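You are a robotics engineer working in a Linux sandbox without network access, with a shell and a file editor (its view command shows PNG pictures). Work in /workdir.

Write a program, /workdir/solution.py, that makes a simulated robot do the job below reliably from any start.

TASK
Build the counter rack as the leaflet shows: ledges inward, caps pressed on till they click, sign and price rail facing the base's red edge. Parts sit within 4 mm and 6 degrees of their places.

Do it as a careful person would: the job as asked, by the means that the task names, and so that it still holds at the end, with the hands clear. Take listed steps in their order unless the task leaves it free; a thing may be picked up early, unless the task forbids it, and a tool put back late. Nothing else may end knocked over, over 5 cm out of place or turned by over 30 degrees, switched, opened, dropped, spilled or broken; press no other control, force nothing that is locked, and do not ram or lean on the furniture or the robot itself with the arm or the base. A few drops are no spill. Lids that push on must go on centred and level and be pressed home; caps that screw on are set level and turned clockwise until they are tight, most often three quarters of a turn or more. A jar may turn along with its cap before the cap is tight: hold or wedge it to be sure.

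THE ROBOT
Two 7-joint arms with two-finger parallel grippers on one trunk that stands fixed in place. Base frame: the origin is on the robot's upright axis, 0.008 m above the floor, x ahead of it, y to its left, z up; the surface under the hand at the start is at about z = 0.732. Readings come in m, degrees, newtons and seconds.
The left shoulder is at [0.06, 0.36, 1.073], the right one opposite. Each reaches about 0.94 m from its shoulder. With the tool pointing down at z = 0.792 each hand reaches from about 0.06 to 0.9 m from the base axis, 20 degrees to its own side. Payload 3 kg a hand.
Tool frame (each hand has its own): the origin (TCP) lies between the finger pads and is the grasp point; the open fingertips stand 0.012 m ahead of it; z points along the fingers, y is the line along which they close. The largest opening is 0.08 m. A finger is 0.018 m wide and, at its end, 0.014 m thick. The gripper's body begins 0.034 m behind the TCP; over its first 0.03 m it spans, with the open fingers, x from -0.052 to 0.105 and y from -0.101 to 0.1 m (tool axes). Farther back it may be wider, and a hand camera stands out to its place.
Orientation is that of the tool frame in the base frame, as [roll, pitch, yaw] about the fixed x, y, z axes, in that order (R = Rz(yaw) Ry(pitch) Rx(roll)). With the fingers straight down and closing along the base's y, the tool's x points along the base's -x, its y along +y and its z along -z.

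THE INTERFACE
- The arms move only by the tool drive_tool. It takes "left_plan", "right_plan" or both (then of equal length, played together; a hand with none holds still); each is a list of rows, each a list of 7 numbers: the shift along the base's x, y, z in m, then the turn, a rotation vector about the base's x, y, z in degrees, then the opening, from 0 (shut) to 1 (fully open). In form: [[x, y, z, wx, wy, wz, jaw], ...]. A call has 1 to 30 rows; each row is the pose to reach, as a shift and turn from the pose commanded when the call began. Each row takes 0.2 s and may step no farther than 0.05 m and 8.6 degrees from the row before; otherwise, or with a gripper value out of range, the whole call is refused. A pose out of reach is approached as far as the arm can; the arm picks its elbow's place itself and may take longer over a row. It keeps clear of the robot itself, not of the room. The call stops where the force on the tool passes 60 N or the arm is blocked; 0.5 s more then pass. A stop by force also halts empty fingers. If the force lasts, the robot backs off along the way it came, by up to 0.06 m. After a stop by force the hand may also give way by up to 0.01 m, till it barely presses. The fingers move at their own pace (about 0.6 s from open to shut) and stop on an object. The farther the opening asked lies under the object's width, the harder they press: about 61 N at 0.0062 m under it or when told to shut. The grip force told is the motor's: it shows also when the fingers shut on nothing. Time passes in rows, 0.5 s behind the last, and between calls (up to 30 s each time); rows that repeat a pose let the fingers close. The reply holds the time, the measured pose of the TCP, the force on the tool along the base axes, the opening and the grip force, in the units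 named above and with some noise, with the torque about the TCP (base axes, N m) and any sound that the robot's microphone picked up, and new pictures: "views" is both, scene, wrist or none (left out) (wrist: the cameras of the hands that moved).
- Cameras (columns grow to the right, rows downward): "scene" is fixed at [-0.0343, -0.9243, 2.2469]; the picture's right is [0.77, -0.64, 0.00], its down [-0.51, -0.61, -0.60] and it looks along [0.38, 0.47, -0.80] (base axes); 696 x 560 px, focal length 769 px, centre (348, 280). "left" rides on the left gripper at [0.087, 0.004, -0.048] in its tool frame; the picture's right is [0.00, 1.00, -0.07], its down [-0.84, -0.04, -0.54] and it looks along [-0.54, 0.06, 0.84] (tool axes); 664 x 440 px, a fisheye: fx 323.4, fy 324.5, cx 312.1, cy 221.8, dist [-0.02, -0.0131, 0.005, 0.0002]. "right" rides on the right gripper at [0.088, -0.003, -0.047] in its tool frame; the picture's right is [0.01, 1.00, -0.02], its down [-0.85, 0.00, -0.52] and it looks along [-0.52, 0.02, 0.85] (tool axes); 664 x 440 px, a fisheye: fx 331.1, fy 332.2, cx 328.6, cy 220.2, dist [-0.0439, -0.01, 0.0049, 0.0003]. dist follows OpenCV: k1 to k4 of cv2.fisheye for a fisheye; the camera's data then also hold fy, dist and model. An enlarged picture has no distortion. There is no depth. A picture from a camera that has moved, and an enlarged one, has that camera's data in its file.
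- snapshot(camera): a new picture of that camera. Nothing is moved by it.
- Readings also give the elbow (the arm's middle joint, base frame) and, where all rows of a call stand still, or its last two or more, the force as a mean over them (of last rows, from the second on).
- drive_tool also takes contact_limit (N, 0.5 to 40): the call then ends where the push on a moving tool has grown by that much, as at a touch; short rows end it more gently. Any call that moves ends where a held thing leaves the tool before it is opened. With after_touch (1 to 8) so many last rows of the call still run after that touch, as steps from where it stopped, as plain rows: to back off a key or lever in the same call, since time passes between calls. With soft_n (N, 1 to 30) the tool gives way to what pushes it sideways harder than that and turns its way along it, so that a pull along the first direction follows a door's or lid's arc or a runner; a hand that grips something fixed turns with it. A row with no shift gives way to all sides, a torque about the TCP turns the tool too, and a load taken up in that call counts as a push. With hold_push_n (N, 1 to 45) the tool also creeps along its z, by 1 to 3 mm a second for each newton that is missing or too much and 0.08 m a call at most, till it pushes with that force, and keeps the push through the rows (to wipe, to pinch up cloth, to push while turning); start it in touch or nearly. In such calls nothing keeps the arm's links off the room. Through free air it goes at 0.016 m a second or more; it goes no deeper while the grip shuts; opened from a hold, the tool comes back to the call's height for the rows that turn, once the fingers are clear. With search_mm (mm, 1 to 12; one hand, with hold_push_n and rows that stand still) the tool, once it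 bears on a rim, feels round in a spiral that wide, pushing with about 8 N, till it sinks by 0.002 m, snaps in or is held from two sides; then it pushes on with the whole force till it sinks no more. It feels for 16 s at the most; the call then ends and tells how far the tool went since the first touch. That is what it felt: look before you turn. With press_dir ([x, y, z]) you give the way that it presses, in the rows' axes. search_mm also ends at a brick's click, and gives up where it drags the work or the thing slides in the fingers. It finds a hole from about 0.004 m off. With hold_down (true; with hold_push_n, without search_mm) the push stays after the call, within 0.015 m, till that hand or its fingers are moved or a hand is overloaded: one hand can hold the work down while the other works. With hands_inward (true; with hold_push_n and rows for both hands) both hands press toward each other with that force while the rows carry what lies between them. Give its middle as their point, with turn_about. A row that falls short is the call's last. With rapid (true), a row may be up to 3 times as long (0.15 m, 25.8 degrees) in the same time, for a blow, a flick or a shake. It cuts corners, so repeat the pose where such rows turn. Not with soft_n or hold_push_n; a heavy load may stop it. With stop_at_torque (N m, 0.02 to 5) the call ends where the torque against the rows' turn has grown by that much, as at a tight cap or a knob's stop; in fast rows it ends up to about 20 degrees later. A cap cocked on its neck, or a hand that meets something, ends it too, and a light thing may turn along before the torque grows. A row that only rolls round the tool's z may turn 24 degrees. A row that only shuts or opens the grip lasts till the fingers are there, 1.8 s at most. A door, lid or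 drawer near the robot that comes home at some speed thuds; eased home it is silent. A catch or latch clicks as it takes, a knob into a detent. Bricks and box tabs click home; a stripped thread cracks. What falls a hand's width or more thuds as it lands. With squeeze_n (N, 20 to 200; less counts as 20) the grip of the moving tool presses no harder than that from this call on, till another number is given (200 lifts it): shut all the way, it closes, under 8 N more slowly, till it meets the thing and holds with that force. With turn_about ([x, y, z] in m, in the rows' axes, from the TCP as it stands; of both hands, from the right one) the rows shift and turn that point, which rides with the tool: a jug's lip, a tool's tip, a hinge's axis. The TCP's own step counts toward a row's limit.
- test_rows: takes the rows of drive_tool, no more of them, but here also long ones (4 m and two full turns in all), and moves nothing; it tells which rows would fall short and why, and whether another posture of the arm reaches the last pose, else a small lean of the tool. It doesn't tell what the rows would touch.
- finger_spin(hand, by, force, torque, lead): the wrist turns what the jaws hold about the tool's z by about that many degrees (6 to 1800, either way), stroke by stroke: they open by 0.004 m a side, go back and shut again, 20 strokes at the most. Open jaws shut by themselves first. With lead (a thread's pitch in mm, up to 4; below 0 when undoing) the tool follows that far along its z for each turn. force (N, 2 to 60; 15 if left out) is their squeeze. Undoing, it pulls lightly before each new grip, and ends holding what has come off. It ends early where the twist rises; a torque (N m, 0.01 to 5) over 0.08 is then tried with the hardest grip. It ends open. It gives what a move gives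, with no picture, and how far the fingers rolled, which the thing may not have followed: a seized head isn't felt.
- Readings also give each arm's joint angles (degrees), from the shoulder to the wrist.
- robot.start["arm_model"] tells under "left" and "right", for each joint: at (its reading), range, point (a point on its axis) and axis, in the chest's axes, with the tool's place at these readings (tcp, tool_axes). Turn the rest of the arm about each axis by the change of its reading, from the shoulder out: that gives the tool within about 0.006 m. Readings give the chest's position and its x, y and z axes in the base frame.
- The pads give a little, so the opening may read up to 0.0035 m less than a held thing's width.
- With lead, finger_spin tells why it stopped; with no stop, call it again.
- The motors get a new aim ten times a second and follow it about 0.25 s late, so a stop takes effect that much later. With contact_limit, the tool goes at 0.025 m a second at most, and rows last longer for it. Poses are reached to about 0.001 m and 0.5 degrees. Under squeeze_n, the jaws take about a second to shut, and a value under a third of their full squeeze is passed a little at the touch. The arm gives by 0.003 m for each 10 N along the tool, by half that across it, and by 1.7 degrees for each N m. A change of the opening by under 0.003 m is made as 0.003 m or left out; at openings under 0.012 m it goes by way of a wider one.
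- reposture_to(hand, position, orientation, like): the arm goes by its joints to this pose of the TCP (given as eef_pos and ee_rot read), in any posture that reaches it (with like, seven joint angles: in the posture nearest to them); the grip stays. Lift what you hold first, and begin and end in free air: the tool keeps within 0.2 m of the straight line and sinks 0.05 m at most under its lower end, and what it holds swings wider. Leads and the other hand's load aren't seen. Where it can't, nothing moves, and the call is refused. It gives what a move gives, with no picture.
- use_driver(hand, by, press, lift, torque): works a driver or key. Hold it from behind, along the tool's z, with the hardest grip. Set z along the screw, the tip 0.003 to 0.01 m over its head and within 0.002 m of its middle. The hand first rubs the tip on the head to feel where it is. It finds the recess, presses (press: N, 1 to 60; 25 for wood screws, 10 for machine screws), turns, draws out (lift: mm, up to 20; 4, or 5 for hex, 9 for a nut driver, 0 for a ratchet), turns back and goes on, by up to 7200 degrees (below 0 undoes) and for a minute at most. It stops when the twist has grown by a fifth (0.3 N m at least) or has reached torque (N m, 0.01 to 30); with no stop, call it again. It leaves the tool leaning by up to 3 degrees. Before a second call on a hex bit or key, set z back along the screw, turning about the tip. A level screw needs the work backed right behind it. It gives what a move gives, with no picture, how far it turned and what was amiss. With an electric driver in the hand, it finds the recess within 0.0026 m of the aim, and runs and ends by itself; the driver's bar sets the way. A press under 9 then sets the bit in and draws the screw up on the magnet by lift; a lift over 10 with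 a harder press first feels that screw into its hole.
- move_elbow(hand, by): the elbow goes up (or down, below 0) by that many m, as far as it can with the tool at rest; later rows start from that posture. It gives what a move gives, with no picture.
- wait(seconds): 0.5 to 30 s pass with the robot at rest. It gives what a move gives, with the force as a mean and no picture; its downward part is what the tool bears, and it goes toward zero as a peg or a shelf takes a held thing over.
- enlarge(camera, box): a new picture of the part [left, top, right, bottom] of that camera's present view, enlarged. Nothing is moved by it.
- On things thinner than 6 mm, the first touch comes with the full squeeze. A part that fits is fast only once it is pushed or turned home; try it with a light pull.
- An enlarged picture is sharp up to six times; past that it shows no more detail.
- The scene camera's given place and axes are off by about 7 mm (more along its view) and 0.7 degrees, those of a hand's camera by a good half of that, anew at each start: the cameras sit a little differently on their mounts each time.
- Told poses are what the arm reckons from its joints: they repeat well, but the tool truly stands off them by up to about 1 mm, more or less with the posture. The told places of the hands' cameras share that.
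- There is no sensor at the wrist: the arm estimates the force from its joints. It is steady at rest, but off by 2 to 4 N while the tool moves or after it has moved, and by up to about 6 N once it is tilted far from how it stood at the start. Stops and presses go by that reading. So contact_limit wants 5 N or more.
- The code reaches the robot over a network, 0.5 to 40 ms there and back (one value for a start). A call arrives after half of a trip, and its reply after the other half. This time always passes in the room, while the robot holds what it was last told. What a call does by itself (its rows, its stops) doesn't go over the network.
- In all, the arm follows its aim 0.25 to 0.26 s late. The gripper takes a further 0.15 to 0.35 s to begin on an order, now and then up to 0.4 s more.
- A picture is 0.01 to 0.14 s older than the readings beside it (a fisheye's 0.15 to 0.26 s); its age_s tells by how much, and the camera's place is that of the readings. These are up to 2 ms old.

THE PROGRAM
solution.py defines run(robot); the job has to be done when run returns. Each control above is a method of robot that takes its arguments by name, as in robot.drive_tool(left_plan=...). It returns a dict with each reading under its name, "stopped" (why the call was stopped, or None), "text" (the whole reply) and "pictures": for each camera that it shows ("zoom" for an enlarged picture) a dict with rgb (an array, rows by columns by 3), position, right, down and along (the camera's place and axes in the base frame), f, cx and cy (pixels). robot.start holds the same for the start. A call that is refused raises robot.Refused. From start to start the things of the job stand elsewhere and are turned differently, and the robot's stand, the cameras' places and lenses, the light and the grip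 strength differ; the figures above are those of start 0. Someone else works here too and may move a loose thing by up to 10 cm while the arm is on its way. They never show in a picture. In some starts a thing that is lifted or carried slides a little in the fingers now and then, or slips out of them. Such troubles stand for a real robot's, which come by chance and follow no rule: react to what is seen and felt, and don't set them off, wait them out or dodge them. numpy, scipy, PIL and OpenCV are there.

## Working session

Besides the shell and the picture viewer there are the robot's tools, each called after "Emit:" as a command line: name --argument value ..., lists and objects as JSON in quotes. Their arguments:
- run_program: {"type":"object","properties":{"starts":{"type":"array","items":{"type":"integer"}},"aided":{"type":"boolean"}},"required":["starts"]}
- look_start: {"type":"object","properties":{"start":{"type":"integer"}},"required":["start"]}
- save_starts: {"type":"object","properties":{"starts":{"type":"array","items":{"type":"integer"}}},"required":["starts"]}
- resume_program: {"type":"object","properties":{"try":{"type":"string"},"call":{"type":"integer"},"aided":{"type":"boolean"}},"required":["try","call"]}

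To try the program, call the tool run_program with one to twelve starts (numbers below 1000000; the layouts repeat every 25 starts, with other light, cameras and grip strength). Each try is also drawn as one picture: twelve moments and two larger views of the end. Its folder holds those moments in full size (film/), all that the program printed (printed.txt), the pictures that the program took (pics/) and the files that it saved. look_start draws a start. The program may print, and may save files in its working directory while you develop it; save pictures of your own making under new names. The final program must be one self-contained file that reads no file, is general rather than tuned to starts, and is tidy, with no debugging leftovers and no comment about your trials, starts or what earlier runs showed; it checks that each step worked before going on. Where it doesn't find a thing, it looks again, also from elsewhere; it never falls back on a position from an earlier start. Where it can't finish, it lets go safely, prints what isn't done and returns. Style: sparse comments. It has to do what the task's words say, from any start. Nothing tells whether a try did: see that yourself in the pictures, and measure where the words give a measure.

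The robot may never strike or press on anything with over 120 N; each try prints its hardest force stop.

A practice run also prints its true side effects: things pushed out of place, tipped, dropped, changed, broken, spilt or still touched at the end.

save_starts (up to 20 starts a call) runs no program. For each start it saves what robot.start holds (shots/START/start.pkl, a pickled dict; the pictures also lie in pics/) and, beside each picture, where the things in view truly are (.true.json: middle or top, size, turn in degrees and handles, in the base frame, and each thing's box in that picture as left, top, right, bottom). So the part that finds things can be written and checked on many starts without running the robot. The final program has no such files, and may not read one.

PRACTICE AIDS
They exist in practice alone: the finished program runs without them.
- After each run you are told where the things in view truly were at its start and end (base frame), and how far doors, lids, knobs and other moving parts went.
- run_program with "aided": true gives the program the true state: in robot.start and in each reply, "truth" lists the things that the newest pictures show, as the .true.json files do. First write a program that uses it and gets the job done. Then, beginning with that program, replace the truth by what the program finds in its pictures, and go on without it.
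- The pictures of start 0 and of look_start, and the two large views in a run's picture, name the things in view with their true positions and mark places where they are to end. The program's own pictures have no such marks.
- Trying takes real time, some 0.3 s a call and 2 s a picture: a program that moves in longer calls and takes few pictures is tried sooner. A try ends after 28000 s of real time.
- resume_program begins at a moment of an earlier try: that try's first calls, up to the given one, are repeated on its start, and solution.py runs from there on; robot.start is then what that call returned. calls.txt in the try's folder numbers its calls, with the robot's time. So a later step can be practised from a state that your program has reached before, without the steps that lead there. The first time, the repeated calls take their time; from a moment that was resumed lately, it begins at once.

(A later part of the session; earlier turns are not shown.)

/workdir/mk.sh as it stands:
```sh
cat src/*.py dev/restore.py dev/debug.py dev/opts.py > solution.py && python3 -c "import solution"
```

```bash
cd /workdir && cat src/g_cell.py src/c_hunt.py
```

```text
# ---------------------------------------------------------------- moving about and keeping stock

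# Where a hand looks (x, y to its own side, height over the bench), from how far, and its yaw and pitch.
SURVEY = ((0.72, 0.52, 0, 0.45, 0, 10), (0.80, 0.47, 0.13, 0.38, 30, 0), (0.82, 0.38, 0.13, 0.38, 0, -3),
          (0.80, 0.33, 0.13, 0.38, -35, -3), (0.70, 0.22, 0, 0.48, 0, 20), (0.74, -0.02, 0, 0.45, -20, 3),
          (0.62, 0.10, 0, 0.34, -90, 25), (0.60, 0.22, 0, 0.36, -170, 25), (0.66, 0.32, 0, 0.42, -90, 0),
          (0.62, 0.34, 0, 0.36, 70, 15))
STOCK = ((POST, 4, 12), (LONG, 4, 0), (SHORT, 4, 0), (BOARD, 2, 0), (CAP, 4, 0), (RAIL, 1, 18), (SIGN, 1, 18))
IN_REACH = (0.43, -0.85), (1.02, 0.75)
CLEAR = 0.55


def clearness(kind):
    """The support from which a loose thing of this kind counts as seen."""
    return 0.72 if kind in (POST, LONG, SHORT, CAP) else CLEAR


class Cell:
    """The two arms, and what is known of the things on the bench."""

    def __init__(self, robot):
        self.robot, self.arms = robot, [Arm(robot, hand) for hand in HANDS]
        self.bench, self.scale = Bench(0.74, [(-1, 0, 0)]), 1.0
        self.stock, self.rack, self.palette = [], None, None
        self.sweeps = itertools.cycle(((0, 0), (-0.02, 12), (0.01, -12)))

    @property
    def things(self):
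        return [thing for thing in self.stock if not thing.lost]

    @property
    def lost(self):
        return [thing for thing in self.stock if thing.lost]

    @property
    def loose(self):
        return [thing for thing in self.besides(*self.rack.things, *(arm.held for arm in self.arms)) if thing.kind.tint]

    def besides(self, *things):
        return [thing for thing in self.things if thing not in things]

    def other(self, arm):
        return self.arms[arm is self.arms[0]]

    def nearer_arm(self, point):
        return min(self.arms, key=lambda arm: np.linalg.norm(arm.shoulder - point) - bool(arm.held))

    def room(self, *without, parts=()):
        return Room([*self.besides(*without, *(arm.held for arm in self.arms)), *parts], self.bench)

    def follow(self, arm, goal, parts=()):
        distance, angle = apart(arm.aim, arm.pose)
        if distance > 2 * MM or angle > 1:
            arm.aim = arm.pose
        way = self.room(parts=[*parts, *self.other(arm).parts]).route(arm, arm.aim, goal)
        if way is None:
            raise Trouble(f"the {arm.hand} arm has no clear way")
        for corner in way:
            arm.swing(corner)

    def travel(self, arm, goal):
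        other = self.other(arm)
        if other.jaw and not other.stands_at(other.lookout):
            self.park(other)
        self.follow(arm, goal)

    def park(self, arm):
        home = tool_pose((0.38, arm.side * 0.55, 1.1))
        if not arm.stands_at(home):
            self.follow(arm, home)

    def is_free(self, room, arm, tool):
        return min(room.finger_gap(tool, 0.08), room.arm_gap(arm, tool)) >= AMPLE

    def watch(self, arm, points):
        """Pictures of the points on the rack, from the hand itself and from the other one, which looks from aside."""
        other = self.other(arm)
        if not other.stands_at(other.lookout):
            target, room = self.rack.base.frame(z=160)[:3, 3], self.room(parts=arm.parts)
            poses = [other.viewpoint(target, distance, -other.side * yaw, pitch)
                     for yaw in (45, 55, 65, 75) for pitch in (-25, -15, -5) for distance in (0.52, 0.58)]
            other.lookout = next((T for T in poses if other.strain(T) < 0.6 and self.is_free(room, other, T)), poses[-1])
            self.follow(other, other.lookout)
            other.open_wide()
        return self.look_together(arm, points)

    def look_together(self, arm, points):
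        arm.rest_for()
        other = self.other(arm)
        other.read(arm.reply)
        near, far = arm.look(points), other.look(points)
        near.blockers, far.blockers = other.parts, arm.parts
        return [near, far]

    def glance(self, arm, points=None):
        arm.rest_for()
        return arm.look(points)

    def inspect(self, points, count, distance, parts=()):
        """Pictures of the points from several sides."""
        target, room, views = (points.min(0) + points.max(0)) / 2, self.room(parts=parts), []
        arm = self.nearer_arm(target)
        self.park(self.other(arm))
        poses = np.array([arm.viewpoint(target, distance * far, yaw, pitch)
                          for far in (1, 1.25, 1.6) for yaw in range(0, 360, 20) for pitch in (-15, 0, 15)])
        eyes = (poses @ arm.camera)[:, :3, 3] - target
        strain = arm.strain(poses)
        cost = np.where(strain < 0.7, strain / 3 + np.linalg.norm(eyes, axis=1) / distance - unit(eyes)[:, 2], np.inf)
        while len(views) < count:
            spins = arm.posture(poses).spin - arm.posture(arm.aim).spin
            k = np.argmin(cost + np.abs(spins) / 250 + 2 * np.linalg.norm((poses - arm.aim)[:, :3, 3], axis=1))
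            if cost[k] == np.inf:
                raise Trouble("there is no free place to look from")
            cost[k] = np.inf
            if self.is_free(room, arm, poses[k]):
                self.follow(arm, poses[k], parts)
                arm.open_wide()
                views.append(self.glance(arm, points))
                views[-1].blockers = [arm.held.moved(arm.held.pose)] if arm.held else []
                cost += 3 * ramp(unit(eyes) @ unit(eyes[k]), 0.78, 1)
        return views

    def sweep(self):
        """Pictures of the whole bench, from other places each time."""
        views, (back, turned) = [], next(self.sweeps)
        for arm in self.arms:
            self.park(self.other(arm))
            for x, y, z, distance, yaw, pitch in SURVEY:
                target = np.array([x + back, arm.side * y, self.bench.level + z])
                goal = arm.viewpoint(target, distance, arm.side * yaw + turned, pitch)
                if arm.strain(goal) < 1 and self.is_free(self.room(), arm, goal):
                    self.follow(arm, goal)
                    arm.open_wide()
                    views.append(self.glance(arm))
        return views

    def survey(self):
        views, calibration = self.sweep(), Calibration(self.bench.level)
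        calibration.improve(views, Chart(*IN_REACH, 1.4 * MM), 24, 1.5 * MM)
        chart = Chart(*IN_REACH, 2 * MM)
        bases = locate(chart, views, BASE, 0.98, calibration.level, least=0.2)
        if not bases:
            raise Trouble("the base is not in sight")
        base = bases[0]
        size_up(views, base, calibration.level)
        boards = locate(chart, views, BOARD, base.scale, calibration.level, 2, bases)
        calibration.improve(views, Chart(*IN_REACH, 0.8 * MM), 5, 0.2 * MM, bases + boards)
        for arm in self.arms:
            arm.tune(*calibration.errors(arm.hand))
        size_up(views, base, calibration.level)
        level, self.scale, self.rack = calibration.level, base.scale, Rack(base)
        self.stock = [base, find_leaflet(views, base)]
        for kind, count, height in STOCK:
            found = locate(chart, views, kind, self.scale, level + height * MM * self.scale, count, self.things)
            if not found:
                raise Trouble(f"no {kind.name} is in sight")
            self.stock += found
            for _ in range(count - len(found)):
                self.stock.append(found[0].moved(found[0].pose))
                self.stock[-1].lost = True
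            if kind is POST:
                middle = np.mean([post.pose[:2, 3] for post in found], axis=0)
                self.stock.append(Thing(POST_STAND, upright(*middle, level, yaw_of(found[0].pose)), self.scale))
            if height:
                self.stock += [Thing(POST_CUP if kind is POST else SIGN_STAND, t.pose, self.scale) for t in found]
        for thing in self.loose:
            thing.lost = support(best_views(views, thing, self.things), [thing], self.things) < clearness(thing.kind)
        self.bench = find_bench(views, level, self.loose)
        posts = [thing for thing in self.loose if thing.kind is POST]
        close = self.inspect(np.concatenate([post.corners for post in posts]), 2, 0.3)
        for post in posts * 2:
            self.confirm(close, post)
        self.palette = Palette(views, self.things, self.bench)

    def confirm(self, views, thing):
        """Refits a loose thing, also which way round it stands; False if the views don't show it there or close by."""
        others = self.besides(thing)
        guesses = [thing.turned(EZ, yaw) for yaw in {POST: QUARTERS, LONG: (0, 180), SHORT: (0, 180)}.get(thing.kind, [0])]
        worth, best = best_fit(views, guesses, (2, 2, 0, 0, 0, 2), others, 3 * MM)
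        if worth < 0.8:
            jogged = [guess.moved(shift(x * MM, y * MM) @ guess.pose) for guess in guesses
                      for x, y in itertools.product(range(-14, 15, 7), repeat=2)]
            new_worth, new = best_fit(views, jogged, others=others, slack=5 * MM)
            print('   jogged',round(worth,2),round(new_worth,2),(new.pose-thing.pose)[:2,3]*1e3)
            if new_worth > max(worth + 0.1, 0.78) and not any(overlap(new, twin) for twin in others if twin.kind is new.kind):
                worth, best = new_worth, new
        print('   confirm',thing.kind.name,round(worth,2),(best.pose-thing.pose)[:2,3]*1e3,round(apart(thing.pose,best.pose)[1],2))
        if worth < clearness(thing.kind):
            return False
        thing.pose = best.pose
        return True

    def shows(self, views, thing):
        """Whether the views would show enough of the thing to judge it."""
        points = thing.world(thing.kind.skin[::len(thing.kind.skin) // 40])
        shares = [in_sight(view, points, self.besides(thing), -0.5 * MM).mean() for view in views]
        return sum(share for share in shares if share > 0.4) > 1.2

    def search(self, thing):
        """Looks for a lost thing where it was last, then all over the bench, and checks on the things round it."""
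        spot = np.append(thing.centre[:2], self.bench.level + 0.07)
        views = self.inspect(spot + box(0.17, 0.17, 0.07), 4, 0.34)
        if not self.recognise(views, thing, Chart(spot - 0.3, spot + 0.3, 3 * MM)):
            views += self.sweep()
            if not self.recognise(views, thing, Chart(*IN_REACH, 4 * MM)):
                raise Trouble(f"a {thing.kind.name} is nowhere to be seen")
        for other in self.loose:
            if other is not thing and self.shows(views, other):
                other.lost = not self.confirm(best_views(views, other, self.things), other)

    def recognise(self, views, thing, chart):
        """Finds the thing in the views and makes sure of it from close by, which adds to the views."""
        riders = self.rack.things if thing is self.rack.base else [thing]
        known = self.besides(*riders)
        seats = [seat for seat in self.rack.open_seats() if seat.kind is thing.kind]
        hints = [thing.pose, thing.taken_from, *(seat.place() for seat in seats)]
        worth, seen = hunt(Haze(self.palette, chart, views, thing.kind, known), views, thing, known, hints)
        if worth < 0.35:
            return False
        parts = [rider.moved(seen.pose @ inv(thing.pose) @ rider.pose) for rider in riders]
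        points = np.concatenate([seen.corners + offset for offset in box(0.012, 0.012, 0.0)])
        close = self.inspect(points, 3, 0.19 + seen.radius / 2, parts)
        chart = Chart(points.min(0) - 0.06, points.max(0) + 0.06, 2 * MM)
        haze = Haze(self.palette, chart, close + best_views(views, seen, known, 3), thing.kind, known)
        views += close
        worth, seen = hunt(haze, views, thing, known, [seen.pose, *hints])
        if worth < (CLEAR + clearness(thing.kind)) / 2:
            return False
        if thing is self.rack.base:
            seen.pose = upright(*seen.pose[:2, 3], self.bench.level, yaw_of(seen.pose))
        motion, thing.lost = seen.pose @ inv(thing.pose), False
        for rider in riders:
            rider.pose = motion @ rider.pose
        for seat in seats:
            if seat.kind is not CAP and seat.holds(thing):
                seat.thing, thing.pose = thing, seat.nearest(thing)
        return True

    def check_seat(self, views, seat):
        """Whether the views show the seat's part sitting in it."""
        thing, others = seat.thing, self.besides(seat.thing)
        leans = (-4, 0, 4) if thing.kind in (SIGN, RAIL) else [0]
        guesses = [thing.moved(thing.frame(z=13) @ turn(EX, lean) @ inv(thing.frame(z=13)) @ thing.pose) for lean in leans]
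        worth, seen = best_fit(views, guesses, (2, 2, 2, 1.5, 1.5, 1.5), others)
        D=inv(seat.nearest(seen))@seen.pose;print('   seated',seat.name,round(worth,2),D[:3,3]*1e3,np.degrees(rotvec(D[:3,:3])),faces_right(views, seen, others),"tilt %.1f"%tilt_of(seen.pose))
        seat.tilt = tilt_of(seen.pose)
        return worth >= CLEAR and seat.holds(seen) and faces_right(views, seen, others)

    def check_rack(self, count):
        """Looks the rack over, refits it and gives up the parts that don't sit in their seats."""
        views = self.inspect(self.rack.corners, count, 0.3)
        before=self.rack.base.pose
        worth = self.rack.track(views, self.things, 8 * MM)
        print('   rack',round(worth,2),(self.rack.base.pose-before)[:2,3]*1e3,round(apart(self.rack.base.pose,before)[1],2))
        if worth < CLEAR:
            self.rack.base.lost = True
            raise Trouble("the rack is not where it was")
        self.rack.take_up_play(views, self.things)
        for seat in self.rack.seats[::-1]:
            if seat.thing and seat.kind is not CAP and self.shows(views, seat.thing) and not self.check_seat(views, seat):
                if self.rack.bears_nothing(seat):
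                    seat.thing.lost, seat.thing = True, None
                    raise Trouble(f"the {seat.name} does not sit right")


# ---------------------------------------------------------------- finding things that lie anyhow

class Palette:
    """The colours that the things, the bench and the room beyond it have in this light."""

    SHRINK = 3

    def __init__(self, views, things, bench):
        self.bench, samples = bench, defaultdict(list)
        self.woods = {hand: np.median([wood_colour(log_colour(v.rgb[::6, ::6])) for v in views if v.hand == hand], axis=0)
                      for hand in HANDS}
        for view in views:
            colours, layers = self.colours(view), self.layers(view, things)
            tops = np.max(list(layers.values()), axis=0)
            for name, layer in layers.items():
                samples[name].append(colours[ndimage.binary_erosion(layer == tops)])
        samples = {name: np.concatenate(found) for name, found in samples.items()}
        self.trees = {name: KDTree(found[::len(found) // 600 + 1]) for name, found in samples.items()}

    def colours(self, view):
        small = cv2.resize(view.rgb, None, fx=1 / self.SHRINK, fy=1 / self.SHRINK, interpolation=cv2.INTER_AREA)
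        return (log_colour(small) - self.woods[view.hand]) / (0.04, 0.05, 0.4)

    def layers(self, view, things):
        """For each kind, a shrunk picture of how high it stands where it should show."""
        shape = np.int32(np.round(view.size[::-1] / self.SHRINK))
        ground = view.on_level(self.SHRINK * np.stack(np.indices(shape)[::-1], axis=-1) + 1, self.bench.level)
        on_bench = (self.bench.margin(ground) > 6 * MM) & (ground[..., 0] < 1.05)
        layers = defaultdict(lambda: np.zeros(shape), bench=on_bench * MM, room=~on_bench * MM)
        pieces = [(thing.kind.name, thing.world(piece)) for thing in things for piece in thing.kind.pieces]
        for name, piece in sorted(pieces, key=lambda k: k[1][:, 2].max()):
            if np.any((piece - view.eye) @ view.pose[:3, 2] > 0.01):
                uv = np.clip((view.project(piece) - 1) / self.SHRINK, -1e4, 1e4)
                cv2.fillConvexPoly(layers[name], cv2.convexHull(np.int32(uv.round())), piece[:, 2].max())
        return layers

    def likeness(self, name, colours):
        return (self.trees[name].query(colours, [4], eps=0.3, distance_upper_bound=9)[0][..., 0] + 0.4) ** -3

    def votes(self, view, kind, things):
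        """For each pixel: whether it looks more like the kind than like what should show there, and that one's height."""
        colours, layers = self.colours(view), self.layers(view, [*things, *view.blockers])
        tops = np.max(list(layers.values()), axis=0)
        wanted, expected = self.likeness(kind.name, colours), np.full(tops.shape, 0.008)
        for name, layer in layers.items():
            near = ndimage.binary_dilation(layer, iterations=2)
            expected[near] = np.maximum(expected[near], self.likeness(name, colours[near]))
        return cv2.resize(np.float32(np.dstack([(wanted - expected) / (wanted + expected), tops])), view.size)


class Haze:
    """How much the views speak for a thing of a kind, besides the known ones, at each point over the bench."""

    def __init__(self, palette, chart, views, kind, known):
        self.step, self.level = chart.step, palette.bench.level
        self.low = np.append(chart.low, self.level - chart.step)
        levels = self.low[2] + np.arange(0, 0.27, chart.step)
        total, count = np.zeros((2, len(levels), *chart.shape), np.float32)
        for view in views:
            votes = palette.votes(view, kind, known)
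            for k, z in enumerate(levels):
                laid, valid = chart.draw(view, z, votes)
                vote, top = laid[..., 0], laid[..., 1]
                valid &= (vote > 0) | (top < z)
                total[k] += valid * np.minimum(vote, 2 * vote)
                count[k] += valid
        inner = np.moveaxis((total - 1) / (count + 1), 0, 2)[1:-1, 1:-1, 1:-1]
        self.field = np.pad(inner, 1, constant_values=-2)

    def at(self, points):
        cells = np.clip(np.rint((points - self.low) / self.step).astype(int), 0, np.array(self.field.shape) - 1)
        return self.field[cells[..., 0], cells[..., 1], cells[..., 2]]

    def depth(self, thing):
        return self.at(thing.world(0.95 * thing.kind.skin + 0.05 * thing.kind.centre)).mean()

    def guesses(self, kind, scale, count):
        """Unlike poses in which the thing lies deepest in the haze, found by trial and error."""
        dice = np.random.default_rng(0)
        points = 0.95 * scale * (dice.choice(kind.skin, 70) - kind.centre)
        cells = np.argwhere(self.field > min(0.5 * self.field.max(), self.field.max() - 0.1))
        places = self.low + self.step * dice.choice(cells, (250, 1))
        attitudes = np.tile(np.eye(3), (250, 1, 1, 1))
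        for spread in np.geomspace(2, 0.03, 22):
            turns = Rotation.from_rotvec(spread * dice.normal(size=(30, 3)) * dice.random((30, 3))).as_matrix()
            shifts = dice.normal(size=(30, 3)) * dice.random((30, 1)) * (2 * MM + 0.3 * min(spread, 0.5) * kind.radius)
            places = np.hstack([places, places + shifts])
            attitudes = np.hstack([attitudes, attitudes @ turns])
            worth = self.at(places[:, :, None] + points @ attitudes.swapaxes(2, 3)).mean(2)
            best = np.arange(len(worth))[:, None], worth.argmax(1)[:, None]
            places, attitudes = places[best], attitudes[best]
        found = []
        for k in np.argsort(-worth.max(1)):
            guess = Thing(kind, pose(attitudes[k, 0], places[k, 0]) @ pose(at=-scale * kind.centre), scale)
            if len(found) < count and all(np.abs(guess.corners - other.corners).max() > 0.012 for other in found):
                found.append(guess)
        return found


def lookalikes(thing):
    """The poses in which the thing fills much the same space."""
    if thing.kind is CAP:
        return [thing.turned(EX, roll) for roll in QUARTERS] + [thing.turned(EY, pitch) for pitch in (90, 270)]
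    yaws = QUARTERS if thing.kind is POST else (0, 180)
    return [thing.turned(EX, roll).turned(EZ, yaw) for roll in (0, 180) for yaw in yaws]


def at_rest(thing, level):
    """The poses in which the thing would lie flat in much the same place: on the level, if it is that low."""
    found = []
    axes = thing.pose[:3, :3].T
    heading = min(axes, key=lambda axis: abs(axis[2])) if thing.kind is CAP else thing.kind.length @ axes
    for rest, yaw in itertools.product(thing.kind.resting_poses(), QUARTERS if thing.kind is CAP else (0, 180)):
        T = upright(*thing.middle[:2], level, yaw + np.degrees(np.arctan2(heading[1], heading[0])))
        guess = thing.moved(T @ pose(rest[:3, :3], rest[:3, 3] * thing.scale))
        above = thing.centre[2] - guess.centre[2]
        found.append(guess.moved(raised(guess.pose, above * (above > 7 * MM))))
    return found


ANYHOW = (5, 5, 5, 15, 15, 15)


def hunt(haze, views, thing, known, hints=()):
    """The likeliest pose of a thing in the haze, and how well the views bear it out."""
    kind = thing.kind
    guesses = haze.guesses(kind, thing.scale, 8)
    guesses += [hint for hint in map(thing.moved, hints) if haze.depth(hint) > haze.depth(guesses[0]) - 0.5]
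    views = best_views(views, guesses[0], known)

    def best_of(guesses, slack=4 * MM):
        for guess in guesses:
            fit_pose(views, guess, ANYHOW, known, slack)
        return likeliest(views, [k for k in guesses if k.corners[:, 2].min() > haze.level - 4 * MM] or guesses, known)

    _, best = best_of(guesses, 6 * MM)
    for _ in range(2):
        rolled = [best.turned(kind.length, roll) for roll in (-40, -20, 20, 40)]
        slid = [best.moved(best.pose @ pose(at=by * MM * kind.length)) for by in (-14, -7, 7, 14)]
        _, best = best_of([*lookalikes(best), *rolled, *slid, *at_rest(best, haze.level)])
    guesses = lookalikes(best)
    worth, best = best_of([guess for guess in guesses if faces_right(views, guess, known)] or guesses)
    print('   hunt',kind.name,'%.2f %.2f'%(worth,haze.depth(best)),best.centre,round(tilt_of(best.pose)),'low %.1f'%(1e3*(best.corners[:,2].min()-haze.level)))
    best.pose = raised(best.pose, max(haze.level - best.corners[:, 2].min(), 0))
    return worth + 0.6 * min(haze.depth(best) + 0.2, 0), best
```

```bash
cd /workdir && export OMP_NUM_THREADS=1 && sh mk.sh && echo ok && cat dev/debug.py && cat dev/s.sh dev/p.sh
```

```text
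ok


# ---- debug harness
import pickle,time,traceback
np.set_printoptions(precision=2,suppress=True,linewidth=170)
_run=run;LOG=[];VIEWS=[];JOB=[];CALLS=[0]
_init=Job.__init__
RESUME=None
def _i(self,robot):
    if RESUME: robot.start=dict(robot.start,pictures={h:robot._r.snapshot(camera=h)['pictures'][h] for h in HANDS})
    _init(self,robot);JOB.append(self)
    if RESUME: restore(self,Log(RESUME[0]),RESUME[1])
Job.__init__=_i
_look=Arm.look
def _l(self,*a,**k):
    v=_look(self,*a,**k);j=JOB[0]
    if len(LOG)==20:
        for e,w in zip(LOG,VIEWS): e['view'].update(pose=w.pose,eye=w.eye);w.cache={}
    d=dict(v.__dict__,cache={},blockers=[],rgb=cv2.imencode('.jpg',v.rgb,[cv2.IMWRITE_JPEG_QUALITY,97,cv2.IMWRITE_JPEG_SAMPLING_FACTOR,cv2.IMWRITE_JPEG_SAMPLING_FACTOR_444])[1])
    VIEWS.append(v) if len(VIEWS)<20 else 0
    LOG.append(dict(view=d,arms=[(a.pose,a.width) for a in j.arms],call=CALLS[0],by=[f.name for f in traceback.extract_stack()[-6:-1]],held=j.things.index(self.held) if self.held else None,grip=self.grip,
        lost=[(t.kind.name,t.pose,t.taken_from) for t in j.lost],bench=(j.bench.level,j.bench.sides),
        things=[(t.kind.name,t.pose,t.scale,len(t.kind.skin)) for t in j.things]))
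    return v
Arm.look=_l
class Spy:
    def __init__(self,robot): self._r=robot;self.start=robot.start;self.Refused=robot.Refused;self.f=open('trace.txt','w');self.truth=[];self.h='left'
    def __getattr__(self,name):
        def call(**k):
            r=getattr(self._r,name)(**k);CALLS[0]+=1
            h=self.h=k['hand'] if 'hand' in k else 'left' if 'left_plan' in k else 'right' if 'right_plan' in k else self.h
            extra=[l for l in r['text'].split('\n') if not l.startswith(('left_','right_','left joints','right joints','time_s','chest'))]
            if name!='enlarge': print(CALLS[0],name,r.get('time_s'),traceback.extract_stack()[-3].name,h,r.get(h+'_eef_pos'),r.get(h+'_contact_force'),r.get(h+'_gripper_width'),' '.join(extra)[:300],file=self.f)
            if 'heard' in r['text']: print('  HEARD',re.findall('heard.*',r['text']))
            if 'leant' in r['text']: print('  LEANT',re.findall('.*leant.*',r['text']))
            if r.get('truth'): self.truth.append((CALLS[0],r['truth']))
            return r
        return call
DROPS={}
DROP=[None,None];DICE=[];DROPPED=[]
_take=Fitter.take
def _t(self,arm,thing,grasp):
    if not DICE: DICE.append(np.random.default_rng(int(self.robot.start['pictures']['left']['rgb'].sum())%100000))
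    d=DICE[0];DROP[:]=None,thing
    if thing not in DROPPED and d.random()<DROPS.get(thing.kind.name,0): DROP[0]=int(d.integers(6,44))
    _take(self,arm,thing,grasp)
Fitter.take=_t
_drive=drive_arms
def drive_arms(robot,plans,**o):
    a=next(iter(plans));P=list(plans[a])
    if a.held and a.held is DROP[1] and DROP[0] is not None and not o and len(P):
        n=DROP[0];DROP[0]-=len(P)
        if DROP[0]<0:
            DROP[0]=None;DROPPED.append(a.held);P=(P+P[-1:]*3)[:n+3][:30];rows=a.rows(P)
            for r in rows[-3:]: r[6]=min(1,(a.width+.014)/.08)
            print('DROP',a.held.kind.name,n,a.held.moved(P[-2]@a.grip).centre)
            a.read(robot.drive_tool(**{a.hand+'_plan':rows}));a.aim=P[-1]
            return _drive(robot,{a:[a.aim]}) or 'regripped'
    return _drive(robot,plans,**o)
_print=print
def print(*a,**k):
    if 'file' in k: _print(*a,**k)
    else: _print('[%d/%d]'%(CALLS[0],len(LOG)),*a,**k)
def run(robot):
    spy=Spy(robot);t0=time.time();c0=time.process_time()
    try: _run(spy)
    except Exception: print(traceback.format_exc()[-1500:])
    pickle.dump(dict(log=LOG,truth=spy.truth),open('log.pkl','wb'));spy.f.close()
    _print(' '*3000,'\nreal %.0f cpu %.0f mem %d'%(time.time()-t0,time.process_time()-c0,__import__('resource').getrusage(0).ru_maxrss/1024))
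# summary of a run: sh dev/s.sh 016
for d in runs/$1_start*; do echo "== $d seated $(grep -c seated $d/printed.txt) $(grep 'seated sign' $d/printed.txt | tail -1 | grep -o 'tilt.*')"; grep -E "Setback|touch|pressed F|LEANT|Error|Trouble:|DROP|pass|rake|slid|built|Not done" $d/printed.txt | grep -v "rail stands other" | cut -c1-${W:-90} | head -${2:-20}; done
# sh dev/p.sh 017_0 from to [t]: printed lines between two call numbers (t: trace too)
d=runs/$(echo $1 | sed 's/_/_start/')
( awk -F'[[/]' -v a=$2 -v b=$3 '$2>=a && $2<=b {print $2, $0}' $d/printed.txt | grep -v seated; [ -n "$4" ] && awk -v a=$2 -v b=$3 '$1>=a && $1<=b {$2="";$3="";$4="";print $1,$0}' $d/trace.txt ) | sort -s -n -k1,1 | cut -d' ' -f2- | cut -c1-${W:-140}
```

Emit:
run_program --starts '[50,51,57,58,60,61,54]' --aided true

```text
start 50: the program ran to its end; ended at 2991 s after 1891 calls; force stops 0; side effects: rack post on the floor; picture: runs/033_start50/film.png
truly, at the start (base frame, m): shelf board middle [0.717, 0.346, 0.75], turned -7.0 degrees; yellow header sign middle [0.902, 0.23, 0.784], turned -94.0 degrees; green price rail middle [0.852, 0.233, 0.764], turned -94.0 degrees; shelf board middle [0.695, 0.176, 0.75], turned -7.0 degrees; counter rack base middle [0.756, -0.057, 0.753], turned -96.0 degrees; long beam middle [0.618, -0.079, 0.744], turned -103.0 degrees; long beam middle [0.547, -0.064, 0.744], turned -100.0 degrees; short beam middle [0.756, -0.251, 0.744], turned -1.0 degrees; short beam middle [0.753, -0.306, 0.744], turned -9.0 degrees; short beam middle [0.741, -0.345, 0.744], turned -2.0 degrees; long beam middle [0.58, -0.376, 0.744], turned -114.0 degrees; long beam middle [0.532, -0.3, 0.744], turned -100.0 degrees; short beam middle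 [0.735, -0.407, 0.744], turned -35.0 degrees; rack post middle [0.755, -0.493, 0.831], turned 83.0 degrees; rack post middle [0.701, -0.486, 0.831], turned -7.0 degrees; rack post middle [0.757, -0.554, 0.831], turned -7.0 degrees
truly, at the end (base frame, m): shelf board middle [0.717, 0.346, 0.75], turned -7.0 degrees; yellow header sign middle [0.902, 0.23, 0.784], turned -94.0 degrees; green price rail middle [0.852, 0.233, 0.764], turned -94.0 degrees; shelf board middle [0.695, 0.176, 0.75], turned -7.0 degrees; counter rack base middle [0.649, -0.055, 0.753], turned -96.0 degrees; long beam middle [0.53, -0.534, 0.744], turned -120.0 degrees; long beam middle [0.579, -0.557, 0.744], turned -120.0 degrees; short beam middle [0.609, -0.585, 0.744], turned 60.0 degrees; short beam middle [0.753, -0.306, 0.744], turned -9.0 degrees; short beam middle [0.741, -0.345, 0.744], turned -2.0 degrees; long beam middle [0.58, -0.376, 0.744], turned -114.0 degrees; long beam middle [0.532, -0.3, 0.744], turned -100.0 degrees; short beam middle [0.735, -0.407, 0.744], turned -35.0 degrees; rack post middle [0.302, 0.057, 0.006], turned 24.0 degrees; rack post middle [0.574, -0.158, 0.831], turned -6.0 degrees; rack post middle [0.757, -0.554, 0.831], turned -7.0 degrees
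                                                                                                                                                                                                                                                                                                                                                                                                                                                                                                                                                                                                                                                                                                                                                                                                                                                                                                                                                                                                                                                                                                                                                                                                                                                                                                                                                                                                                                                                                                                                                                                                                                                                                                                                                                                                                                                                                                                                                                                                                                                                                                                                                                                                                                                                                                                                                                                                                                                                                                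                                                                         
real 2247 cpu 310 mem 409

start 51: the program ran to its end; ended at 1689 s after 1159 calls; force stops 0; side effects: none; picture: runs/033_start51/film.png
truly, at the start (base frame, m): shelf board middle [0.671, 0.491, 0.763], turned 7.0 degrees; yellow header sign middle [0.936, 0.374, 0.796], turned 70.0 degrees; green price rail middle [0.89, 0.391, 0.777], turned 70.0 degrees; shelf board middle [0.641, 0.312, 0.763], turned 6.0 degrees; counter rack base middle [0.756, 0.088, 0.767], turned -68.0 degrees; long beam middle [0.624, 0.005, 0.758], turned -85.0 degrees; long beam middle [0.556, 0.02, 0.758], turned -85.0 degrees; short beam middle [0.815, -0.075, 0.758], turned 9.0 degrees; short beam middle [0.805, -0.118, 0.758], turned 2.0 degrees; short beam middle [0.823, -0.171, 0.758], turned 5.0 degrees; long beam middle [0.661, -0.244, 0.758], turned -93.0 degrees; long beam middle [0.606, -0.217, 0.758], turned -77.0 degrees; short beam middle [0.83, -0.216, 0.758], turned 23.0 degrees; rack post middle [0.846, -0.262, 0.843], turned 117.0 degrees; rack post middle [0.799, -0.286, 0.843], turned 27.0 degrees; rack post middle [0.881, -0.311, 0.843], turned 27.0 degrees
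truly, at the end (base frame, m): shelf board middle [0.666, -0.035, 0.825], turned 112.0 degrees; yellow header sign middle [0.727, -0.01, 0.937], turned -68.0 degrees; green price rail middle [0.604, -0.061, 0.918], turned -68.0 degrees; shelf board middle [0.665, -0.035, 0.913], turned 112.0 degrees; counter rack base middle [0.665, -0.035, 0.767], turned -68.0 degrees; long beam middle [0.608, -0.059, 0.816], turned -68.0 degrees; long beam middle [0.724, -0.011, 0.905], turned 112.0 degrees; short beam middle [0.626, 0.064, 0.816], turned -158.0 degrees; short beam middle [0.626, 0.064, 0.905], turned -158.0 degrees; short beam middle [0.705, -0.134, 0.816], turned 22.0 degrees; long beam middle [0.724, -0.012, 0.816], turned 112.0 degrees; long beam middle [0.607, -0.058, 0.905], turned -68.0 degrees; short beam middle [0.705, -0.134, 0.905], turned 22.0 degrees; rack post middle [0.685, 0.089, 0.843], turned -158.0 degrees; rack post middle [0.647, -0.158, 0.843], turned 22.0 degrees; rack post middle [0.765, -0.111, 0.843], turned 112.0 degrees
                                                                                                                                                                                                                                                                                                                                                                                                                                                                                                                                                                                                                                                                                                                                                                                                                                                                                                                                                                                                                                                                                                                                                                                                                                                                                                                                                                                  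                                                                                                                                                                                                                                                                                                                                                                                                                                                                                                                                                                                                                                                                                                                                                                                                                                                                                                                                                                                                                                                                                                                                                                                       
real 1585 cpu 191 mem 418

start 57: the program ran to its end; ended at 1579 s after 1072 calls; force stops 0; side effects: none; picture: runs/033_start57/film.png
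truly, at the start (base frame, m): shelf board middle [0.694, 0.421, 0.761], turned -24.0 degrees; yellow header sign middle [0.916, 0.283, 0.793], turned -83.0 degrees; green price rail middle [0.868, 0.277, 0.774], turned -83.0 degrees; shelf board middle [0.678, 0.199, 0.761], turned 3.0 degrees; counter rack base middle [0.785, -0.031, 0.764], turned -82.0 degrees; long beam middle [0.614, 0.006, 0.755], turned -92.0 degrees; long beam middle [0.568, -0.047, 0.755], turned -91.0 degrees; short beam middle [0.796, -0.203, 0.755], turned 17.0 degrees; short beam middle [0.794, -0.253, 0.755], turned 2.0 degrees; short beam middle [0.782, -0.295, 0.755], turned -1.0 degrees; long beam middle [0.643, -0.311, 0.755], turned -80.0 degrees; long beam middle [0.579, -0.281, 0.755], turned -92.0 degrees; short beam middle [0.821, -0.359, 0.755], turned 2.0 degrees; rack post middle [0.79, -0.413, 0.839], turned 125.0 degrees; rack post middle [0.747, -0.443, 0.839], turned 35.0 degrees; rack post middle [0.832, -0.455, 0.839], turned 30.0 degrees
truly, at the end (base frame, m): shelf board middle [0.66, -0.027, 0.821], turned -83.0 degrees; yellow header sign middle [0.725, -0.018, 0.932], turned -83.0 degrees; green price rail middle [0.595, -0.036, 0.913], turned -83.0 degrees; shelf board middle [0.66, -0.026, 0.908], turned 97.0 degrees; counter rack base middle [0.66, -0.026, 0.764], turned -83.0 degrees; long beam middle [0.599, -0.035, 0.813], turned -83.0 degrees; long beam middle [0.722, -0.019, 0.813], turned 97.0 degrees; short beam middle [0.673, -0.13, 0.9], turned 8.0 degrees; short beam middle [0.648, 0.078, 0.813], turned -173.0 degrees; short beam middle [0.673, -0.131, 0.813], turned 7.0 degrees; long beam middle [0.722, -0.018, 0.9], turned 97.0 degrees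; long beam middle [0.599, -0.035, 0.9], turned -83.0 degrees; short beam middle [0.647, 0.077, 0.9], turned -172.0 degrees; rack post middle [0.585, 0.071, 0.839], turned -83.0 degrees; rack post middle [0.709, 0.087, 0.839], turned -173.0 degrees; rack post middle [0.736, -0.123, 0.839], turned 97.0 degrees
                                                                                                                                                                                                                                                                                                                                                                                                                                                                                                                                                                                                                                                                                                                                                                                                                                                                                                                                                                                                                                                                                                                                                                                                                                                                                                                                                                                                                                                                                                                                                                                                                                                                                                                                                                                                                                                                                                                                                                                                                                                                                                                                                                         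                                                                                                                                                                                                                                                                                                                                                                                                
real 1590 cpu 175 mem 451

start 58: the program ran to its end; ended at 1408 s after 965 calls; force stops 0; side effects: none; picture: runs/033_start58/film.png
truly, at the start (base frame, m): shelf board middle [0.687, 0.369, 0.754], turned 15.0 degrees; yellow header sign middle [0.909, 0.225, 0.786], turned 91.0 degrees; green price rail middle [0.862, 0.224, 0.767], turned 91.0 degrees; shelf board middle [0.659, 0.194, 0.754], turned 0.0 degrees; counter rack base middle [0.782, -0.029, 0.758], turned -94.0 degrees; long beam middle [0.648, -0.057, 0.749], turned -94.0 degrees; long beam middle [0.568, -0.065, 0.749], turned -88.0 degrees; short beam middle [0.747, -0.185, 0.749], turned 0.0 degrees; short beam middle [0.773, -0.245, 0.749], turned 2.0 degrees; short beam middle [0.76, -0.324, 0.749], turned -12.0 degrees; long beam middle [0.623, -0.331, 0.749], turned -100.0 degrees; long beam middle [0.569, -0.344, 0.749], turned -98.0 degrees; short beam middle [0.888, -0.309, 0.749], turned 1.0 degrees; rack post middle [0.815, -0.445, 0.831], turned 71.0 degrees; rack post middle [0.767, -0.428, 0.831], turned -19.0 degrees; rack post middle [0.805, -0.501, 0.831], turned -15.0 degrees
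truly, at the end (base frame, m): shelf board middle [0.658, -0.03, 0.813], turned 86.0 degrees; yellow header sign middle [0.722, -0.034, 0.922], turned -94.0 degrees; green price rail middle [0.594, -0.024, 0.903], turned -95.0 degrees; shelf board middle [0.659, -0.03, 0.898], turned -94.0 degrees; counter rack base middle [0.658, -0.029, 0.758], turned -94.0 degrees; long beam middle [0.719, -0.033, 0.89], turned 86.0 degrees; long beam middle [0.599, -0.025, 0.89], turned -94.0 degrees; short beam middle [0.666, 0.072, 0.89], turned 176.0 degrees; short beam middle [0.651, -0.132, 0.806], turned -4.0 degrees; short beam middle [0.667, 0.073, 0.806], turned 176.0 degrees; long beam middle [0.719, -0.035, 0.805], turned 86.0 degrees; long beam middle [0.599, -0.025, 0.805], turned -94.0 degrees; short beam middle [0.651, -0.132, 0.89], turned -4.0 degrees; rack post middle [0.712, -0.137, 0.831], turned 86.0 degrees; rack post middle [0.606, 0.078, 0.831], turned -94.0 degrees; rack post middle [0.59, -0.128, 0.831], turned -4.0 degrees
                                                                                                                                                                                                                                                                                                                                                                                                                                                                                                                                                                                                                                                                                                                                                                                                                                                                                                                                                                                                                                                                                                                                                                                                                                                                                                                                                                                               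                                                                                                                                                                                                                                                                                                                                                                                                                                                                                                                                                                                                                                                                                                                                                                                                                                                                                                                                                                                                                                                                                                                                                                          
real 1371 cpu 148 mem 420

start 60: the program ran to its end; ended at 1734 s after 1187 calls; force stops 0; side effects: none; picture: runs/033_start60/film.png
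truly, at the start (base frame, m): shelf board middle [0.735, 0.407, 0.754], turned -20.0 degrees; yellow header sign middle [0.942, 0.259, 0.786], turned -122.0 degrees; green price rail middle [0.901, 0.285, 0.767], turned -122.0 degrees; shelf board middle [0.701, 0.227, 0.754], turned -1.0 degrees; counter rack base middle [0.756, -0.037, 0.757], turned -83.0 degrees; long beam middle [0.612, -0.009, 0.748], turned -91.0 degrees; long beam middle [0.569, -0.045, 0.748], turned -92.0 degrees; short beam middle [0.805, -0.194, 0.748], turned 2.0 degrees; short beam middle [0.797, -0.226, 0.748], turned 2.0 degrees; short beam middle [0.779, -0.281, 0.748], turned 15.0 degrees; long beam middle [0.64, -0.281, 0.748], turned -100.0 degrees; long beam middle [0.564, -0.336, 0.748], turned -89.0 degrees; short beam middle [0.837, -0.318, 0.748], turned 5.0 degrees; rack post middle [0.817, -0.386, 0.832], turned 90.0 degrees; rack post middle [0.764, -0.386, 0.832], turned 0.0 degrees; rack post middle [0.826, -0.444, 0.832], turned 0.0 degrees
truly, at the end (base frame, m): shelf board middle [0.65, -0.015, 0.901], turned -83.0 degrees; yellow header sign middle [0.715, -0.006, 0.925], turned -83.0 degrees; green price rail middle [0.584, -0.023, 0.906], turned -83.0 degrees; shelf board middle [0.65, -0.014, 0.814], turned -83.0 degrees; counter rack base middle [0.65, -0.015, 0.757], turned -83.0 degrees; long beam middle [0.711, -0.007, 0.806], turned 97.0 degrees; long beam middle [0.589, -0.022, 0.893], turned -83.0 degrees; short beam middle [0.663, -0.119, 0.806], turned 7.0 degrees; short beam middle [0.663, -0.119, 0.893], turned 7.0 degrees; short beam middle [0.637, 0.09, 0.806], turned -173.0 degrees; long beam middle [0.589, -0.023, 0.806], turned -83.0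 degrees; long beam middle [0.711, -0.007, 0.893], turned 97.0 degrees; short beam middle [0.636, 0.09, 0.893], turned -173.0 degrees; rack post middle [0.699, 0.099, 0.832], turned -173.0 degrees; rack post middle [0.601, -0.128, 0.832], turned 7.0 degrees; rack post middle [0.726, -0.112, 0.832], turned 97.0 degrees
                                                                                                                                                                                                                                                                                                                                                                                                                                                                                                                                                                                                                                                                                                                                                                                                                                                                                                                                                                                                                                                                                                                                                                                                                                                                                                                                                                                                                                                                                                                                                                                                                                                                                                                                                                                                                                                                                                                                                                                                                                                                                                                                                                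                                                                                                                                                                                                                                                                                                                                                                                                         
real 1618 cpu 178 mem 450

start 61: the program ran to its end; ended at 1536 s after 1075 calls; force stops 0; side effects: none; picture: runs/033_start61/film.png
truly, at the start (base frame, m): shelf board middle [0.718, 0.4, 0.765], turned -42.0 degrees; yellow header sign middle [0.931, 0.237, 0.799], turned 108.0 degrees; green price rail middle [0.883, 0.221, 0.779], turned 108.0 degrees; shelf board middle [0.672, 0.209, 0.765], turned -8.0 degrees; counter rack base middle [0.767, -0.049, 0.769], turned -87.0 degrees; long beam middle [0.613, -0.114, 0.76], turned -103.0 degrees; long beam middle [0.574, 0.006, 0.76], turned -85.0 degrees; short beam middle [0.783, -0.226, 0.76], turned 10.0 degrees; short beam middle [0.772, -0.287, 0.76], turned -11.0 degrees; short beam middle [0.767, -0.331, 0.76], turned 3.0 degrees; long beam middle [0.587, -0.369, 0.76], turned -95.0 degrees; long beam middle [0.534, -0.336, 0.76], turned -101.0 degrees; short beam middle [0.791, -0.368, 0.76], turned 2.0 degrees; rack post middle [0.845, -0.427, 0.847], turned 106.0 degrees; rack post middle [0.793, -0.442, 0.847], turned 16.0 degrees; rack post middle [0.872, -0.483, 0.847], turned 16.0 degrees
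truly, at the end (base frame, m): shelf board middle [0.649, -0.049, 0.92], turned -86.0 degrees; yellow header sign middle [0.718, -0.045, 0.945], turned -86.0 degrees; green price rail middle [0.58, -0.055, 0.925], turned -86.0 degrees; shelf board middle [0.65, -0.05, 0.829], turned -87.0 degrees; counter rack base middle [0.649, -0.05, 0.769], turned -86.0 degrees; long beam middle [0.714, -0.045, 0.82], turned 94.0 degrees; long beam middle [0.585, -0.053, 0.82], turned -86.0 degrees; short beam middle [0.656, -0.16, 0.911], turned 3.0 degrees; short beam middle [0.643, 0.06, 0.82], turned -177.0 degrees; short beam middle [0.656, -0.16, 0.82], turned 4.0 degrees; long beam middle [0.714, -0.045, 0.911], turned 94.0 degrees; long beam middle [0.585, -0.053, 0.911], turned -86.0 degrees; short beam middle [0.643, 0.06, 0.911], turned -177.0 degrees; rack post middle [0.708, 0.065, 0.847], turned -176.0 degrees; rack post middle [0.591, -0.165, 0.847], turned 4.0 degrees; rack post middle [0.722, -0.157, 0.847], turned 94.0 degrees
                                                                                                                                                                                                                                                                                                                                                                                                                                                                                                                                                                                                                                                                                                                                                                                                                                                                                                                                                                                                                                                                                                                                                                                                                                                                                                                                                                                                    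                                                                                                                                                                                                                                                                                                                                                                                                                                                                                                                                                                                                                                                                                                                                                                                                                                                                                                                                                                                                                                                                                                                                                                     
real 1488 cpu 152 mem 417

start 54: the program ran to its end; ended at 1641 s after 1129 calls; force stops 0; side effects: none; picture: runs/033_start54/film.png
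truly, at the start (base frame, m): shelf board middle [0.655, 0.434, 0.754], turned -3.0 degrees; yellow header sign middle [0.865, 0.342, 0.788], turned -91.0 degrees; green price rail middle [0.814, 0.343, 0.768], turned -91.0 degrees; shelf board middle [0.658, 0.274, 0.754], turned 6.0 degrees; counter rack base middle [0.761, 0.046, 0.757], turned -85.0 degrees; long beam middle [0.627, 0.077, 0.748], turned -81.0 degrees; long beam middle [0.565, 0.087, 0.748], turned -80.0 degrees; short beam middle [0.79, -0.135, 0.748], turned -4.0 degrees; short beam middle [0.819, -0.173, 0.748], turned 2.0 degrees; short beam middle [0.81, -0.21, 0.748], turned 2.0 degrees; long beam middle [0.644, -0.293, 0.748], turned -90.0 degrees; long beam middle [0.582, -0.295, 0.748], turned -99.0 degrees; short beam middle [0.848, -0.253, 0.748], turned 4.0 degrees; rack post middle [0.89, -0.324, 0.836], turned 92.0 degrees; rack post middle [0.835, -0.326, 0.836], turned 2.0 degrees; rack post middle [0.903, -0.384, 0.836], turned 2.0 degrees
truly, at the end (base frame, m): shelf board middle [0.645, -0.001, 0.908], turned -85.0 degrees; yellow header sign middle [0.713, 0.005, 0.934], turned -85.0 degrees; green price rail middle [0.576, -0.007, 0.913], turned -85.0 degrees; shelf board middle [0.644, -0.001, 0.817], turned 95.0 degrees; counter rack base middle [0.644, -0.001, 0.757], turned -85.0 degrees; long beam middle [0.58, -0.006, 0.9], turned -85.0 degrees; long beam middle [0.71, 0.005, 0.9], turned 95.0 degrees; short beam middle [0.654, -0.111, 0.809], turned 5.0 degrees; short beam middle [0.636, 0.109, 0.9], turned -175.0 degrees; short beam middle [0.636, 0.109, 0.809], turned -175.0 degrees; long beam middle [0.71, 0.005, 0.809], turned 95.0 degrees; long beam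 middle [0.58, -0.006, 0.809], turned -85.0 degrees; short beam middle [0.654, -0.111, 0.9], turned 5.0 degrees; rack post middle [0.701, 0.116, 0.836], turned -175.0 degrees; rack post middle [0.57, 0.104, 0.836], turned -85.0 degrees; rack post middle [0.72, -0.106, 0.836], turned 95.0 degrees
                                                                                                                                                                                                                                                                                                                                                                                                                                                                                                                                                                                                                                                                                                                                                                                                                                                                                                                                                                                                                                                                                                                                                                                                                                                                                                                                                                                                                                                                                                                                                                                                                                                                                                                                                                                                                                                                                                                                                                                                                                                                                                                                                                                       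                                                                                                                                                                                                                                                                                                                                                                                  
real 1566 cpu 164 mem 406
```

```bash
cd /workdir; sh dev/s.sh 033 24
```

```text
== runs/033_start50 seated 2 
[294/53] Setback: a post slipped out of the fingers
[385/77] Setback: a post is nowhere to be seen
[487/104] Setback: a post is nowhere to be seen
[595/131] Setback: a post is nowhere to be seen
[702/158] Setback: a post is nowhere to be seen
[793/182] Setback: a post is nowhere to be seen
[892/209] Setback: a post is nowhere to be seen
[986/233] Setback: a post is nowhere to be seen
[1086/260] Setback: a post is nowhere to be seen
[1204/290] Setback: a post is nowhere to be seen
[1295/314] Setback: a post is nowhere to be seen
[1395/341] Setback: a post is nowhere to be seen
[1486/365] Setback: a post is nowhere to be seen
[1583/392] Setback: a post is nowhere to be seen
[1688/419] Setback: a post is nowhere to be seen
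[1794/446] Setback: a post is nowhere to be seen
[1887/470] Setback: a post is nowhere to be seen
[1891/470] Not done: post 2, post 4, lower right beam, lower left beam, lower rear beam, l
== runs/033_start51 seated 46 tilt 3.8
[186/36]    slid 0.69 0.94 [0.25]
[534/108] Setback: a long beam is not where it was
[647/133]    slid 0.5 0.83 [0.38 0.28]
[992/204] rake price rail [-34.44  12.64   0.  ] [0.9  0.39 0.8 ] [ 0.47 -0.17 -0.87] [-0.
[1159/233] The rack is built.
== runs/033_start54 seated 30 tilt 3.7
[84/23] Setback: a long beam is not where it was
[223/45] Setback: a short beam stands otherwise than it seemed
[480/95] Setback: a short beam is not where it was
[1129/225] The rack is built.
== runs/033_start57 seated 45 tilt 3.8
[441/94] Setback: a long beam slipped out of the fingers
[499/107] pass [ 0.64 -0.24  1.07] [-0.37  0.55 -0.75] [ 0.12 -0.77 -0.62] [-19.66   0.   
[570/120]    slid 0.54 0.89 [0.37 0.34]
[591/126]    slid 0.71 0.83 [0.11 0.14]
[904/191] rake price rail [-32.13  -3.63  -0.  ] [0.88 0.28 0.79] [ 0.34  0.04 -0.94] [-0.
[1072/220] The rack is built.
== runs/033_start58 seated 39 tilt 3.9
[798/170] rake price rail [-33.3   -0.53   0.  ] [0.88 0.22 0.79] [ 0.34  0.01 -0.94] [-0.
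[873/184] rake price rail [-12.78  -0.24   0.  ] [0.86 0.22 0.79] [ 0.34  0.01 -0.94] [-0.
[965/201] The rack is built.
== runs/033_start60 seated 57 tilt 3.9
[792/165] Setback: a cap slipped out of the fingers
[876/184] Setback: a cap slipped out of the fingers
[931/197] pass [ 0.64 -0.24  1.07] [-0.25  0.87 -0.42] [ 0.   -0.95 -0.3 ] [ 0.    0.   15
[977/205] rake price rail [-26.69  16.77  -0.  ] [0.91 0.28 0.79] [ 0.54 -0.34 -0.77] [-0.
[1023/215] Setback: a price rail is not where it was
[1072/226] rake price rail [-18.5   13.56  -0.  ] [0.9  0.29 0.79] [ 0.52 -0.38 -0.77] [-0
[1113/231]    slid 0.67 0.81 [-0.04  0.31]
[1187/243] The rack is built.
== runs/033_start61 seated 44 tilt 3.8
[371/76]    slid 0.73 0.84 [ 0.35 -0.07]
[881/183] rake price rail [-34.4  -11.35   0.  ] [0.9  0.23 0.8 ] [ 0.47  0.16 -0.87] [0.8
[978/200] rake price rail [-11.35  -4.52   0.  ] [0.88 0.22 0.8 ] [ 0.46  0.19 -0.87] [-0.
[1075/217] The rack is built.
```

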